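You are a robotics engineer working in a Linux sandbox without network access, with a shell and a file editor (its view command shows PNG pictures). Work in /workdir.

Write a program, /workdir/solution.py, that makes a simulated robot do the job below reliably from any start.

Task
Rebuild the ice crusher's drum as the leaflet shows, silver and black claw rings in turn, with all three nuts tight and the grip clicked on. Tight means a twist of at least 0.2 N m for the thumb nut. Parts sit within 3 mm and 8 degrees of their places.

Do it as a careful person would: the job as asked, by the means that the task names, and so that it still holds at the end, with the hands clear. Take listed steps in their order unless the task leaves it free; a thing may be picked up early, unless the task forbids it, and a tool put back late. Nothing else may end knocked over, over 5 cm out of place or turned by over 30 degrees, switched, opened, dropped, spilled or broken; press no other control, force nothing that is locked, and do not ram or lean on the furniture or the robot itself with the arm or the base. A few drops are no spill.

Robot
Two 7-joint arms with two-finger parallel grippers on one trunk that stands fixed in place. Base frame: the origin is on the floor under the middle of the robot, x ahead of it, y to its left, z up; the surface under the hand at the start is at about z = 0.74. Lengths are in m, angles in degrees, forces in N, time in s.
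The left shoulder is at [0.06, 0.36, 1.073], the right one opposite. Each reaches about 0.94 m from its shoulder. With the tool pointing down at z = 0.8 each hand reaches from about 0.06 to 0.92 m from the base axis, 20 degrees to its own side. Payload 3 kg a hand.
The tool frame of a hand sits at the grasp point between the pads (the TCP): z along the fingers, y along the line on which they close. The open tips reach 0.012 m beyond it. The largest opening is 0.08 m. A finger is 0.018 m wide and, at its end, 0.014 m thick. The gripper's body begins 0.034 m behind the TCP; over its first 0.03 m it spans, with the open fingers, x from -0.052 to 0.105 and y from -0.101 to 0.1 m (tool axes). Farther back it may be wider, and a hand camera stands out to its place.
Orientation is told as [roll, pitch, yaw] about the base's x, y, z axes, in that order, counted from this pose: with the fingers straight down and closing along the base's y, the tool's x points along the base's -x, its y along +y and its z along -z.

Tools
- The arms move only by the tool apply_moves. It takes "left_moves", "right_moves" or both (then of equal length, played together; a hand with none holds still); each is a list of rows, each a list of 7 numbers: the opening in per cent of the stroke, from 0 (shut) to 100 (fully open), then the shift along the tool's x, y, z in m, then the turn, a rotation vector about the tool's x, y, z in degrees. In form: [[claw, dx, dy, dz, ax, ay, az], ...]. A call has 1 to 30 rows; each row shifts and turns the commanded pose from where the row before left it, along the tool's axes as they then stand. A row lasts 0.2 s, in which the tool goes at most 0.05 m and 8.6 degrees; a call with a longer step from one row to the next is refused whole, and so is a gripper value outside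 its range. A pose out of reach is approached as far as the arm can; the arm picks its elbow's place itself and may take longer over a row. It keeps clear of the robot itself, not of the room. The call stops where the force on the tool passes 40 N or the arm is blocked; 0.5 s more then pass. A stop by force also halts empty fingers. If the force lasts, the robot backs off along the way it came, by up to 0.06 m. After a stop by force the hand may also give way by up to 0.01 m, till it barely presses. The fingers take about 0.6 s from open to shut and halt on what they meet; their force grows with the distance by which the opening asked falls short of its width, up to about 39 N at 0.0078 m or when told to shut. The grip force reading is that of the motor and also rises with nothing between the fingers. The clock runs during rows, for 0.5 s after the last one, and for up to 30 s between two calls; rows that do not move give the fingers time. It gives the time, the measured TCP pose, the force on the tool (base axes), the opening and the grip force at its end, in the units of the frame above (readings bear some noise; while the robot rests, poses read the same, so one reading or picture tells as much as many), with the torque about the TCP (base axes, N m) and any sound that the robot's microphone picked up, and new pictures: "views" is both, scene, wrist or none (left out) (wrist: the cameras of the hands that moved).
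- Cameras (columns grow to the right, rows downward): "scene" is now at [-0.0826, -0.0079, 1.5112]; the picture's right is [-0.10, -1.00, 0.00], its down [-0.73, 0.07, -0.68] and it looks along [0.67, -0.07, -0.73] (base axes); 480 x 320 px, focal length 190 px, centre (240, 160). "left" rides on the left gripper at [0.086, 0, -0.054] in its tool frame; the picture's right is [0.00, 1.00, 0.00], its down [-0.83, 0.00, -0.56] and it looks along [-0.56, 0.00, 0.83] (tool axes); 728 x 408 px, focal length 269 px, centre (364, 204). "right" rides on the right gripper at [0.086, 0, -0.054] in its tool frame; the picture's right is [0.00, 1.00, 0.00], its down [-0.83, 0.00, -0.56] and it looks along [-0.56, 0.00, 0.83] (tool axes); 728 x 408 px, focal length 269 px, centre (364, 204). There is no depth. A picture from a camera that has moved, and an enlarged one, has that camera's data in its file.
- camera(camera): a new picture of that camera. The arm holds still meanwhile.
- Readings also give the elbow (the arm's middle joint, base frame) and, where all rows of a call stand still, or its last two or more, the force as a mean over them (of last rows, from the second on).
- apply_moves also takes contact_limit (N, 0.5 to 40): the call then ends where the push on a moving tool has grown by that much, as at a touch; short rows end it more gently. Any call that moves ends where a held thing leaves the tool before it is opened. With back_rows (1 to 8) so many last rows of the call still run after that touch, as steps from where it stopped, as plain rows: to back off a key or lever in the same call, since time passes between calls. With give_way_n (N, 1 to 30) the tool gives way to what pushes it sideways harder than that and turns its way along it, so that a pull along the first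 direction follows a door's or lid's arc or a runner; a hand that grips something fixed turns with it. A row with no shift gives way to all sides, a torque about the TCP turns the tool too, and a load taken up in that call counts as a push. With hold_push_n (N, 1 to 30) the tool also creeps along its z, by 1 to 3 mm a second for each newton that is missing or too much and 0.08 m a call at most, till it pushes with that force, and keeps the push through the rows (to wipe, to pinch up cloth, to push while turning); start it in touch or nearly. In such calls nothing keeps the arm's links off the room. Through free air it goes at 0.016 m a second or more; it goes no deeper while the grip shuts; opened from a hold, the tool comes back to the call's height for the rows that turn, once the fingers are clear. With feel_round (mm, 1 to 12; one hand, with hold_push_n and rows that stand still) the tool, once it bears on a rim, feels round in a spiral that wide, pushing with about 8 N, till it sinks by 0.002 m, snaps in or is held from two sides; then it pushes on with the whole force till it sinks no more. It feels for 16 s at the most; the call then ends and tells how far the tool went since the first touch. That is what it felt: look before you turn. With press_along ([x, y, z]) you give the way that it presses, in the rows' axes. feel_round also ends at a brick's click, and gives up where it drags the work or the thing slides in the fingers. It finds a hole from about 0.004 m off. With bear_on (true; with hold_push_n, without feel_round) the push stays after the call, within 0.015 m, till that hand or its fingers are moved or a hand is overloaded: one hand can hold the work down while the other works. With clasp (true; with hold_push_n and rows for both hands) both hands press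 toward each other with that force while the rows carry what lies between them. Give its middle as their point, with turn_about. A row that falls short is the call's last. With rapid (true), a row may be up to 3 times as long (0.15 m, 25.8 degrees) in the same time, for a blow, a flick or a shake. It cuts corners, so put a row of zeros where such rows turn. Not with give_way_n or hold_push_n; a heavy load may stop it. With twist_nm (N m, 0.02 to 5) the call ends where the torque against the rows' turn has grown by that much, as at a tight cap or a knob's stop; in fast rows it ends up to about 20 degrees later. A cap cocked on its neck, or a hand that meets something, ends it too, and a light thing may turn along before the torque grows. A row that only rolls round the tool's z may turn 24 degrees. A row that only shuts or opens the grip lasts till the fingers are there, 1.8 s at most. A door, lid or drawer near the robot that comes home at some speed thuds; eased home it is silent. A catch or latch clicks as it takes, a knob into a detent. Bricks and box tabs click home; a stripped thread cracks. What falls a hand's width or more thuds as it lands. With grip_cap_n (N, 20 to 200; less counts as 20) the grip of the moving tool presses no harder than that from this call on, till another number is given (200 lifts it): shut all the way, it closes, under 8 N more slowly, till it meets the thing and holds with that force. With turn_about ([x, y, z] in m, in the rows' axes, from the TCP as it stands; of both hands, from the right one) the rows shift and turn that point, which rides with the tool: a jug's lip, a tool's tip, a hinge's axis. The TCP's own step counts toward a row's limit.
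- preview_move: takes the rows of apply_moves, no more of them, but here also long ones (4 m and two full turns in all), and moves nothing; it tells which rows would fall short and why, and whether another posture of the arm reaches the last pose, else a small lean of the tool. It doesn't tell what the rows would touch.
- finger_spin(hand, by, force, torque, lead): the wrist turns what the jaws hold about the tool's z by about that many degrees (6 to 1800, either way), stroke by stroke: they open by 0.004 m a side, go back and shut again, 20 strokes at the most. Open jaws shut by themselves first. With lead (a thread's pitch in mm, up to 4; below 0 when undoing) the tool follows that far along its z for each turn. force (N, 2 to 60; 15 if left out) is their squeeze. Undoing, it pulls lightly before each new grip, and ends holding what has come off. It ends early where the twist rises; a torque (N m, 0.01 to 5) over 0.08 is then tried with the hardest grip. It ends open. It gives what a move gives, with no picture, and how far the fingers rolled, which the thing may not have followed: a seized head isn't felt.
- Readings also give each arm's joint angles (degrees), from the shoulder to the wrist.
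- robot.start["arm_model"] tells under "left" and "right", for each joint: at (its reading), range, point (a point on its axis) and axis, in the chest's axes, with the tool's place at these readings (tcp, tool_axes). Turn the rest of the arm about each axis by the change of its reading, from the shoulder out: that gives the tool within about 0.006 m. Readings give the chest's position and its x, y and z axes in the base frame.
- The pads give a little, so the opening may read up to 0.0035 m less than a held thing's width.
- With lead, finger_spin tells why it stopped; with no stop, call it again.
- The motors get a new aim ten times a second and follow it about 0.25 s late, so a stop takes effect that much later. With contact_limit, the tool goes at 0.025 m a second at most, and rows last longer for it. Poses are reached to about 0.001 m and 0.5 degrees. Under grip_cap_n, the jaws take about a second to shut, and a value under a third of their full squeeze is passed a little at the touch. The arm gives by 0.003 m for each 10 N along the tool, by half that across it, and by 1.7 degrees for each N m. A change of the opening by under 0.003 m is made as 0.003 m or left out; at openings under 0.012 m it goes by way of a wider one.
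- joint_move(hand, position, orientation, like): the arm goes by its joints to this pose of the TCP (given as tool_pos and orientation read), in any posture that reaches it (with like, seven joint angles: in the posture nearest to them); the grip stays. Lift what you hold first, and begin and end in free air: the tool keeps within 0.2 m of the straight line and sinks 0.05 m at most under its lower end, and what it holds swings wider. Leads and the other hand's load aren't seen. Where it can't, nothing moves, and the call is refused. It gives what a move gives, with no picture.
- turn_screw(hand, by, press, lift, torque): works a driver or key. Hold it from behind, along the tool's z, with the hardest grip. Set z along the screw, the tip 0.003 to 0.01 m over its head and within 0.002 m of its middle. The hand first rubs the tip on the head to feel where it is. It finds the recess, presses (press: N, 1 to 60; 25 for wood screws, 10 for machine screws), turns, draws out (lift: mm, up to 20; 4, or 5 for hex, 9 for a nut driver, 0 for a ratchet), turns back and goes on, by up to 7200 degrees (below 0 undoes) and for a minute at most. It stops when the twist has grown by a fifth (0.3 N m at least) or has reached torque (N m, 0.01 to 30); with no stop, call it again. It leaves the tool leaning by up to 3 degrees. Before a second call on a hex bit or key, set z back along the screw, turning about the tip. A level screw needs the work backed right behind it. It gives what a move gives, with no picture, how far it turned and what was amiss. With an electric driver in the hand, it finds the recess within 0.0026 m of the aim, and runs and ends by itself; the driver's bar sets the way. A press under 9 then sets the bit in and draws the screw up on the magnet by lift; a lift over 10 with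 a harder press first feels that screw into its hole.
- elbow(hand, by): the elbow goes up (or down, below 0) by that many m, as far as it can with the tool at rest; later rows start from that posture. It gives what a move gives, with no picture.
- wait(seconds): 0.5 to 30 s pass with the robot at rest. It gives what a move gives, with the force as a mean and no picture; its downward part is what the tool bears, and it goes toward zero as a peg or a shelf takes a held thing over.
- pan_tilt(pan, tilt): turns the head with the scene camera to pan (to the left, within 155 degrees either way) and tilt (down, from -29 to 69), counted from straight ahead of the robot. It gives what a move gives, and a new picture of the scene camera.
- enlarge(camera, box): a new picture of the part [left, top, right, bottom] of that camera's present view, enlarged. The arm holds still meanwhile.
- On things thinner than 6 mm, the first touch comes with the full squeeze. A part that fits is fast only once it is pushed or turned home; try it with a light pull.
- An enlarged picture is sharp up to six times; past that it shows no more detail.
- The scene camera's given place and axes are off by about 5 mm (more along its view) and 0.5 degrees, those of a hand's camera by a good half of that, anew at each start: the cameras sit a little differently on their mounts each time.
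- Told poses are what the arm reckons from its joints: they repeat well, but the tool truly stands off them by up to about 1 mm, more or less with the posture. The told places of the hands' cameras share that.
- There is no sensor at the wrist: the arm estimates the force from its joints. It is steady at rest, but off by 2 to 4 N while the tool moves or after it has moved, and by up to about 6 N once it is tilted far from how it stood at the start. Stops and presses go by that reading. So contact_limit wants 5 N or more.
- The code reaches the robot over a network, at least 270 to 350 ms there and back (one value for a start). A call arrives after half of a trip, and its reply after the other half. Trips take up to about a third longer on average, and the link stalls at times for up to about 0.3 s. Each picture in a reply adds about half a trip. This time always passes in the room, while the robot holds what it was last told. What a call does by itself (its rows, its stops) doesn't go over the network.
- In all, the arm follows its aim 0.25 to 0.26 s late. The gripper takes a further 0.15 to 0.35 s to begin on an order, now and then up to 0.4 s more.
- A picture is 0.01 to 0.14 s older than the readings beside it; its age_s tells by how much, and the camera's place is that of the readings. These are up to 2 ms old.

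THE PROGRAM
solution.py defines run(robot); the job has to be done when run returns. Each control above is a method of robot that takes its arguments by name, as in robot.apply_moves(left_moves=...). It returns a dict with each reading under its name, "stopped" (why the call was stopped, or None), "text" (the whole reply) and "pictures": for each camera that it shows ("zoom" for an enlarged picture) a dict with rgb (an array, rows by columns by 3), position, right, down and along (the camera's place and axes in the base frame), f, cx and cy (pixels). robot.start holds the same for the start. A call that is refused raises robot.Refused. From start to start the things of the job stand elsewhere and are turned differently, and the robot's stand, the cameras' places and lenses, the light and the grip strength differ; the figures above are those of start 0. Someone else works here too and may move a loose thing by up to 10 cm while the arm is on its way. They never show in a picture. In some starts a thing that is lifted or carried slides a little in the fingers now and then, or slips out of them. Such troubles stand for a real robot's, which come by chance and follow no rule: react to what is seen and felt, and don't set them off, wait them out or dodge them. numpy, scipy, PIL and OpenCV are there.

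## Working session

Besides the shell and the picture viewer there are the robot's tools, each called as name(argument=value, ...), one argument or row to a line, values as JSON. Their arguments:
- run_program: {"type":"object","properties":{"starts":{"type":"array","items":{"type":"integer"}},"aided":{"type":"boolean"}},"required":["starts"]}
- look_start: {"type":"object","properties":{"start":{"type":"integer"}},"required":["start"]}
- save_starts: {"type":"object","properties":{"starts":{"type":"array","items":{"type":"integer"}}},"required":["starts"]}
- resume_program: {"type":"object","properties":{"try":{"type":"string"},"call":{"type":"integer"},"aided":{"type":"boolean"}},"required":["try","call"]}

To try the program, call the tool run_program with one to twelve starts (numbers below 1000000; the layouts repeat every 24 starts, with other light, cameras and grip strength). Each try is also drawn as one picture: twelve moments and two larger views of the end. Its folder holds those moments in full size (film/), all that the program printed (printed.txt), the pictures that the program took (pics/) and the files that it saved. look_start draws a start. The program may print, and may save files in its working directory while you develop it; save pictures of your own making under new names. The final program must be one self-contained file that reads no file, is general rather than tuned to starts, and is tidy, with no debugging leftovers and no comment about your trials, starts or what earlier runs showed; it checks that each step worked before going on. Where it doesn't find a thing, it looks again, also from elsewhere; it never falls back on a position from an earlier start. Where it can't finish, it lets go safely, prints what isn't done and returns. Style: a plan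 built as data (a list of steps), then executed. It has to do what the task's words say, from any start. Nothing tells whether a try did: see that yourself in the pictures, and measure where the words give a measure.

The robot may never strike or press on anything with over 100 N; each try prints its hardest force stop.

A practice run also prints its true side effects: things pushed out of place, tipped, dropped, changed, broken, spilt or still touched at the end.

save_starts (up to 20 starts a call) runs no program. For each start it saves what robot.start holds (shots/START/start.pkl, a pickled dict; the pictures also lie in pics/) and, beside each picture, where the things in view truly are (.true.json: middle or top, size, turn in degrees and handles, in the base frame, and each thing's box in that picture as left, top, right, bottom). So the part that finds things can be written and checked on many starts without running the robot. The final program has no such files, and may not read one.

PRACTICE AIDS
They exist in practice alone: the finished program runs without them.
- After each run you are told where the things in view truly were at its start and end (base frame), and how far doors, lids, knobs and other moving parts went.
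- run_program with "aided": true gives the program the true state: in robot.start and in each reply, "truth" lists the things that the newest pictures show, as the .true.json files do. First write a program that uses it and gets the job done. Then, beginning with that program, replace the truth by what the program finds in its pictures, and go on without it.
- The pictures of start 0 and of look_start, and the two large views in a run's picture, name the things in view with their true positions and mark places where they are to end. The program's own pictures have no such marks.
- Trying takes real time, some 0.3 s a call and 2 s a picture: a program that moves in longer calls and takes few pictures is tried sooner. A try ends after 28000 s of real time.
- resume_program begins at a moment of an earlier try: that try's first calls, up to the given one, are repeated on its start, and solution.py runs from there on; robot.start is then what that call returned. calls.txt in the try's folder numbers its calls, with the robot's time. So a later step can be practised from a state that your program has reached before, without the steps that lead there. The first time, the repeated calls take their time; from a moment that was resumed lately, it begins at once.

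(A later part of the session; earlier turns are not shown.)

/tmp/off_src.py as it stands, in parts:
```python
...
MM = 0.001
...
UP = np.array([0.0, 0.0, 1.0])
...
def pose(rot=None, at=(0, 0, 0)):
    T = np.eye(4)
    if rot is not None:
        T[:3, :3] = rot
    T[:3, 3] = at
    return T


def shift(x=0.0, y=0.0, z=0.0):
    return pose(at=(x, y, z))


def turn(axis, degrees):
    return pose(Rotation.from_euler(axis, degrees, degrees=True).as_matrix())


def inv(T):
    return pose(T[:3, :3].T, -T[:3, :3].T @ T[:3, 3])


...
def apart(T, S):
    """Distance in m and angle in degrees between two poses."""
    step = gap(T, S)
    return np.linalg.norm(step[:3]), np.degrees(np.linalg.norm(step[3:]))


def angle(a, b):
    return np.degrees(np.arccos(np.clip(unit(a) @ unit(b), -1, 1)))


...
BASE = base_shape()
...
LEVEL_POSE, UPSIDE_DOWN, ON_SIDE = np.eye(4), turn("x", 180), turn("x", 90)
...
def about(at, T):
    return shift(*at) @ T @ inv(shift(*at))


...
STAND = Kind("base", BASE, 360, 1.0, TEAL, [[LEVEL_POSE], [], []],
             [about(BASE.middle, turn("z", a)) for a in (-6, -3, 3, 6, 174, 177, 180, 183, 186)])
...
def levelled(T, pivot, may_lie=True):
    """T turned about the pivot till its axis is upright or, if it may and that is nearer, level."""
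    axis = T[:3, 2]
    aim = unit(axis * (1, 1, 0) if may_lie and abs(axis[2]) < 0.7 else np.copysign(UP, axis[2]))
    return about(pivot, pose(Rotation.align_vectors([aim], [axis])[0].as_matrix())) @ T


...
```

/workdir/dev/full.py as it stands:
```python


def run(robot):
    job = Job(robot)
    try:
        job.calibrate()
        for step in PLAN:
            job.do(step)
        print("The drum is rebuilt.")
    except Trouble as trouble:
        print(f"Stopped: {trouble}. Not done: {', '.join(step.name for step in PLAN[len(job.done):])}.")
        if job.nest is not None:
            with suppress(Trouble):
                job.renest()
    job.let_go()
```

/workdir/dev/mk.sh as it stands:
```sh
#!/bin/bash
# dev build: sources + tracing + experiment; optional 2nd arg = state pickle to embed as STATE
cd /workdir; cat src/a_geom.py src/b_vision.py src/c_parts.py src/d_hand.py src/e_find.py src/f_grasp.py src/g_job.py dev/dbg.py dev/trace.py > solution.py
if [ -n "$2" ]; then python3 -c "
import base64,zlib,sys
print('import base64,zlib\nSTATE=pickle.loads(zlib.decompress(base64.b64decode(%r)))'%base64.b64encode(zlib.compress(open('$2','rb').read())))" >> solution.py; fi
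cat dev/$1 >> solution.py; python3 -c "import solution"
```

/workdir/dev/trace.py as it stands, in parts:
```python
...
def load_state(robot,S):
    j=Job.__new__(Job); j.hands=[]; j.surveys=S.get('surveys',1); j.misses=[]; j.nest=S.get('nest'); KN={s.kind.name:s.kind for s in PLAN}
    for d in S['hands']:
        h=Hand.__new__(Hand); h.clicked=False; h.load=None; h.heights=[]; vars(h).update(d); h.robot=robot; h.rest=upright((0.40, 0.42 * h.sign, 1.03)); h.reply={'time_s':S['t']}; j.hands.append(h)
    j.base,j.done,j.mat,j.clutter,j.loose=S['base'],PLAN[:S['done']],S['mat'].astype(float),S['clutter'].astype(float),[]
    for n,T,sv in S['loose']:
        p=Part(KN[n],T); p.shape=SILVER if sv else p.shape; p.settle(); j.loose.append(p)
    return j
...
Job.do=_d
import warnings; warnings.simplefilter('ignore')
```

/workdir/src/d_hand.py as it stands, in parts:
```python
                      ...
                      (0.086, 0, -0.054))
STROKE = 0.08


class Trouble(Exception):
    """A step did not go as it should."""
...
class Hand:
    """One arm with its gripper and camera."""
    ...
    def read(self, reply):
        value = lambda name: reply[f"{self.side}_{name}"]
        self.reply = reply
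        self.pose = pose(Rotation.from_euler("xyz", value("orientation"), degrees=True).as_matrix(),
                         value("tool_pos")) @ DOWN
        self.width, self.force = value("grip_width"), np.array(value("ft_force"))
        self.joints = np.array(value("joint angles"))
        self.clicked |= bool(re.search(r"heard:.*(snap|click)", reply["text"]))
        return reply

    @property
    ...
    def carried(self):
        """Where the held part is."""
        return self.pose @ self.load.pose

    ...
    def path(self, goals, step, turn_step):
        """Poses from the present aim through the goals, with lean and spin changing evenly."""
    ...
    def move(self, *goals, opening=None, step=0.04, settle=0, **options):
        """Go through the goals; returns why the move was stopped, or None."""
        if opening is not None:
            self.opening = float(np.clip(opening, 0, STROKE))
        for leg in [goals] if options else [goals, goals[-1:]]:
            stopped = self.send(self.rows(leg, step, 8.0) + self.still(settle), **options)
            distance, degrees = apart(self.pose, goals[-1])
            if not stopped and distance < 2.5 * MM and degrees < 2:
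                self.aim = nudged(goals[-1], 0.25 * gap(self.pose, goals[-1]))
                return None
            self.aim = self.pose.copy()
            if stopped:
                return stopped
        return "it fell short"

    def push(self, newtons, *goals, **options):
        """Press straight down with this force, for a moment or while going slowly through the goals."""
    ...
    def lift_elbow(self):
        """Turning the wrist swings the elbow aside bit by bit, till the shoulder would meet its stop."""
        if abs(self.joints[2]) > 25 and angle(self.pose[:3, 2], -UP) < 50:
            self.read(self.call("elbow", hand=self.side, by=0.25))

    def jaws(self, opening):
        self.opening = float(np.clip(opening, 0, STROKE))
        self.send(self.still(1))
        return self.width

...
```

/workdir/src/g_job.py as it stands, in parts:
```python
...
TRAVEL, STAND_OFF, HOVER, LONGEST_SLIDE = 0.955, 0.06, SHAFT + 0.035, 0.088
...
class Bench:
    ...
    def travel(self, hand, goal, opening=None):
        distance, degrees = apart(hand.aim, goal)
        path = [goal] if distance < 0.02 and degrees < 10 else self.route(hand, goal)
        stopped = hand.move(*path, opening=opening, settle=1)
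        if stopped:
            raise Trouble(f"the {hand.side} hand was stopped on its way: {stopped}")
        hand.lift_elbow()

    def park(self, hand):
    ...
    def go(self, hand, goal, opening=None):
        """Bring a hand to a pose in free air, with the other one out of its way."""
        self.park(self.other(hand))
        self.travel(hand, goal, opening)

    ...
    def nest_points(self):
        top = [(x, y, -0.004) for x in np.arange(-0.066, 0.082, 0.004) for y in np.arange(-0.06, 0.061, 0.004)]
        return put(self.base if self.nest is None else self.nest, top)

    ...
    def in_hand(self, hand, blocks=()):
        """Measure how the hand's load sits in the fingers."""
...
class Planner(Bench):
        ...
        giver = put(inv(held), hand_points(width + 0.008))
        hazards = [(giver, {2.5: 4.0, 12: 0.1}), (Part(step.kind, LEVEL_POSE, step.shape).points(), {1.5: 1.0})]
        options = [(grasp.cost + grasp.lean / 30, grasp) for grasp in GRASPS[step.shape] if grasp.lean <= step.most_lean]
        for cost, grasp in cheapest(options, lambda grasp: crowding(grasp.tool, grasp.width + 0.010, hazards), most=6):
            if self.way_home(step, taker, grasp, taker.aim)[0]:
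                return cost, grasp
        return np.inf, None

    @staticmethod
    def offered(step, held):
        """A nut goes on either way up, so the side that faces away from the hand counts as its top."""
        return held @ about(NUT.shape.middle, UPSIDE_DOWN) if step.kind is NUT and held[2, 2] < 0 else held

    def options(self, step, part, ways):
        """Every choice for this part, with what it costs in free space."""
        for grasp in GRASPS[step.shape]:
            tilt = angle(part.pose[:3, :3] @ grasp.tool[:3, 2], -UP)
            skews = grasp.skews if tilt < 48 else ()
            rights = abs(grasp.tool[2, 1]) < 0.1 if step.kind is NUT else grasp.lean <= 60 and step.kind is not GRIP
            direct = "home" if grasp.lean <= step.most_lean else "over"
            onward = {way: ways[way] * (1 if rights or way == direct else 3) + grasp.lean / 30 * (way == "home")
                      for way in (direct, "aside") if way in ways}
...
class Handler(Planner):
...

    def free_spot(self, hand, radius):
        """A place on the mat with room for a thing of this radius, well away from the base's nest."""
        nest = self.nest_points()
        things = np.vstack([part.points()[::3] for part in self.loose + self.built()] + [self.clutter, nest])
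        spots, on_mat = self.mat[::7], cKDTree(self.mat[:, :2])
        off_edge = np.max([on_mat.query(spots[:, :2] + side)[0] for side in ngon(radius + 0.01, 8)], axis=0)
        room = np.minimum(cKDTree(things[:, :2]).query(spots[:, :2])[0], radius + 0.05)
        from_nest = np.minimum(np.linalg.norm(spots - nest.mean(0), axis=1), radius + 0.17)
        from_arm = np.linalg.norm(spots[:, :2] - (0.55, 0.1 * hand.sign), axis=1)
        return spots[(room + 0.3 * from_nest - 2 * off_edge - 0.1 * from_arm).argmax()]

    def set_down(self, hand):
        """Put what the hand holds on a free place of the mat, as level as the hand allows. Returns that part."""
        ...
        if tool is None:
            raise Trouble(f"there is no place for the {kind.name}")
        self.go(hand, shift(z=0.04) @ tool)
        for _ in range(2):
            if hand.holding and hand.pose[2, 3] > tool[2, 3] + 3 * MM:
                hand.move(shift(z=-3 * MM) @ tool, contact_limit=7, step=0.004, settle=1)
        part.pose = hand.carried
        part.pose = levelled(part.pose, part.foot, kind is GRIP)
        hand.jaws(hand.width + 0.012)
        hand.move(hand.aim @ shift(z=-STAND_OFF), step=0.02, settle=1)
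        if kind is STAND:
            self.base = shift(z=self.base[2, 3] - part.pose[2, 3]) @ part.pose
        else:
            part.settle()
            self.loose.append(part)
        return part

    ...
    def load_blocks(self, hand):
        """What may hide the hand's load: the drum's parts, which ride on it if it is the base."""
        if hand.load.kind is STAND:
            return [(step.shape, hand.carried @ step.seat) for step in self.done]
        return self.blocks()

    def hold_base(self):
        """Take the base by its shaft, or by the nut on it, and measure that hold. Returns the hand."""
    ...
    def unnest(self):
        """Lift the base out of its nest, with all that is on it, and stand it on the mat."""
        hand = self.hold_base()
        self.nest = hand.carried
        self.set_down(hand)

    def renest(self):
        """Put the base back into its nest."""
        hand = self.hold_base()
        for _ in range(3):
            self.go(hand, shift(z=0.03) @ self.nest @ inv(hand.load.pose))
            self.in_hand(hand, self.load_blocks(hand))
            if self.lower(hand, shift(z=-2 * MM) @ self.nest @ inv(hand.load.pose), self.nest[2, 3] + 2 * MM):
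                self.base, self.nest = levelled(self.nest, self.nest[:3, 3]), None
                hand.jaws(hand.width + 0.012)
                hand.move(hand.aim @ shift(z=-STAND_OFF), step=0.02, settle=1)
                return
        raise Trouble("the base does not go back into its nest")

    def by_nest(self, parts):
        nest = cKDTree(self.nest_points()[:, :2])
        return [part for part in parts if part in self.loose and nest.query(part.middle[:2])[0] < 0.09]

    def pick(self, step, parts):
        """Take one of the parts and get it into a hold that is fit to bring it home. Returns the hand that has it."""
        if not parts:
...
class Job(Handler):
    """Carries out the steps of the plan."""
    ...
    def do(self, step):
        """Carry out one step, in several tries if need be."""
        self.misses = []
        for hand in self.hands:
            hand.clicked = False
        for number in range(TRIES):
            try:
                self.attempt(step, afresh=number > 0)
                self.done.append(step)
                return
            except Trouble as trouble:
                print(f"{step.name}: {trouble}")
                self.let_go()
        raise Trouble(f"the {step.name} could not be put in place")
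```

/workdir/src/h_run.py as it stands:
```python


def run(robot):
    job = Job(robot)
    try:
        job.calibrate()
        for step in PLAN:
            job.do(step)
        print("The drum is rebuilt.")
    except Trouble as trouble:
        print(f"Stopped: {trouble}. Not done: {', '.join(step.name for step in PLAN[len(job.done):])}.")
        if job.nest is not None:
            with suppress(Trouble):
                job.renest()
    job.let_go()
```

View /workdir/dev/m.png

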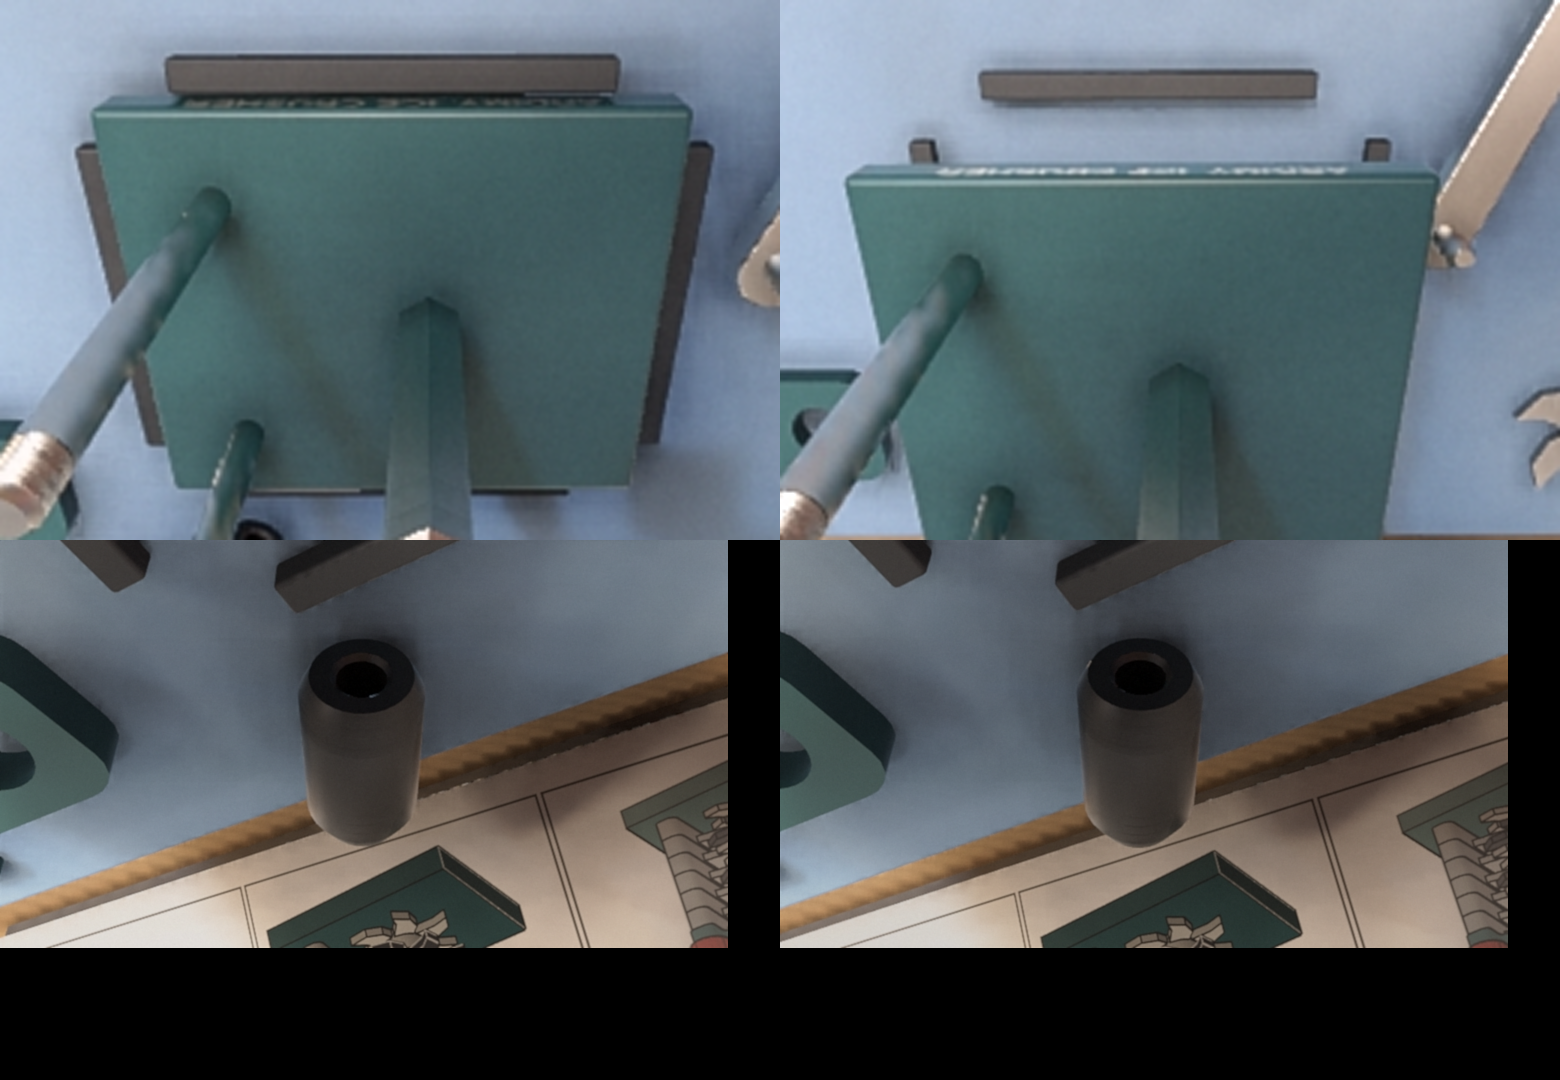

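```bash
cd /workdir; python3 - <<'P'
import re
p='src/d_hand.py'; s=open(p).read()
s=s.replace('''STROKE = 0.08
''','''STROKE = 0.08
FELL_SHORT = "it fell short"
''')
s=s.replace('''        return "it fell short"

''','''        return FELL_SHORT

    def sweep(self, *goals, opening=None):
        """A long move through free air, in stages with the elbow lifted after each; returns as move does."""
        poses = self.path(goals, 0.039, 7.8)
        turns = [angle(a[:3, 2], b[:3, 2]) + apart(a, b)[1] / 4 for a, b in zip(poses, poses[1:])]
        stages = np.cumsum([0, *turns]) // 34
        for stage in np.unique(stages):
            stopped = self.move(*np.array(poses)[stages == stage], opening=opening, settle=1)
            if stopped and stopped != FELL_SHORT:
                break
            self.lift_elbow()
        return stopped

''')
s=s.replace('''        """Turning the wrist swings the elbow aside bit by bit, till the shoulder would meet its stop."""
        if abs(self.joints[2]) > 25 and angle(self.pose[:3, 2], -UP) < 50:
''','''        """Turning the wrist swings the elbow aside, where it could meet a wall or bring the shoulder to its stop."""
        outward = self.sign * (self.reply[self.side + "_elbow"][1] - self.shoulder[1])
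        if outward > 0.07 or abs(self.joints[2]) > 25 and angle(self.pose[:3, 2], -UP) < 50:
''')
open(p,'w').write(s)
p='src/g_job.py'; s=open(p).read()
s=s.replace('''        stopped = hand.move(*path, opening=opening, settle=1)
        if stopped:
            raise Trouble(f"the {hand.side} hand was stopped on its way: {stopped}")
        hand.lift_elbow()
''','''        stopped = hand.sweep(*path, opening=opening)
        if stopped:
            raise Trouble(f"the {hand.side} hand was stopped on its way: {stopped}")
''')
a=s.index('    def renest(self):'); b=s.index('    def by_nest(')
s=s[:a]+'''    def renest(self):
        """Put the base back into its nest. One corner dips in first and is drawn against the two cleats beside it."""
        dipped = about((BASE.high[0], *BASE.low[1:]), turn("x", 4) @ turn("y", 2.5))
        for hover in (2, 1, 3, 2):
            hand = self.hold_base()
            self.go(hand, shift(z=0.012) @ self.nest @ inv(hand.load.pose))
            self.in_hand(hand, self.load_blocks(hand))
            way = [((-2, 4, 9), dipped), ((-2, 4, hover), dipped), ((-2, -3, hover), dipped), ((1, -3, hover), dipped),
                   ((1, -3, hover), LEVEL_POSE), ((0.5, -1, -1), LEVEL_POSE)]
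            hand.move(*(self.nest @ shift(*np.array(at) * MM) @ tilt @ inv(hand.load.pose) for at, tilt in way),
                      step=0.002, contact_limit=20, settle=1)
            self.in_hand(hand, self.load_blocks(hand))
            if np.less(apart(hand.carried, self.nest), (2.2 * MM, 1.5)).all():
                self.base, self.nest = self.nest, None
                return self.release(hand)
            self.set_down(hand)
        raise Trouble("the base does not go back into its nest")

'''+s[b:]
s=s.replace('''        hand.jaws(hand.width + 0.012)
        hand.move(hand.aim @ shift(z=-STAND_OFF), step=0.02, settle=1)
        if kind is STAND:''','''        self.release(hand)
        if kind is STAND:''')
s=s.replace('''    def free_spot(self, hand, radius):''','''    @staticmethod
    def release(hand):
        hand.jaws(hand.width + 0.012)
        hand.move(hand.aim @ shift(z=-STAND_OFF), step=0.02, settle=1)

    def free_spot(self, hand, radius):''')
s=s.replace('''        self.nest = hand.carried
        self.set_down(hand)''','''        self.nest = levelled(hand.carried, hand.carried[:3, 3])
        self.set_down(hand)''')
s=s.replace('''            except Trouble as trouble:
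                print(f"{step.name}: {trouble}")''','''            except (Trouble, ValueError, IndexError, cv2.error) as trouble:
                print(f"{step.name}: {trouble}")''')
s=s.replace('''top = [(x, y, -0.004) for''','''top = [(x, y, -0.008) for''')
open(p,'w').write(s)
p='dev/trace.py'; s=open(p).read()
s=s.replace('''    return reply
Hand.read=_rd''','''    ey=h.sign*reply[h.side+'_elbow'][1]
    if ey>0.47 or 'leant' in reply['text']: print('   ! elbow',h.side[0],'%.0fs'%reply['time_s'],'%.3f'%ey,h.joints,'leant' in reply['text'])
    return reply
Hand.read=_rd''')
s=s.replace('''import warnings;''','''_att=Job.attempt
def _a(j,*a,**k):
    try: _att(j,*a,**k)
    except Trouble: raise
    except Exception:
        import traceback; print(traceback.format_exc(limit=-4)); raise
Job.attempt=_a
import warnings;''')
s=s.replace('''h.reply={'time_s':S['t']};''','''h.reply={'time_s':S['t'],h.side+'_elbow':[0,0.36*h.sign,1.4]};''')
open(p,'w').write(s)
P
grep -n "NEST" src/*.py; cp src/h_run.py dev/full.py; dev/mk.sh full.py
```

```text
src/e_find.py:5:TABLE, MAT, NEST = 0.740, 0.012, 0.011
src/e_find.py:169:        return (distances < (NEST if other.kind is STAND else 2 * MM)).mean() > (0.7 if other.kind is STAND else 0.3)
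```

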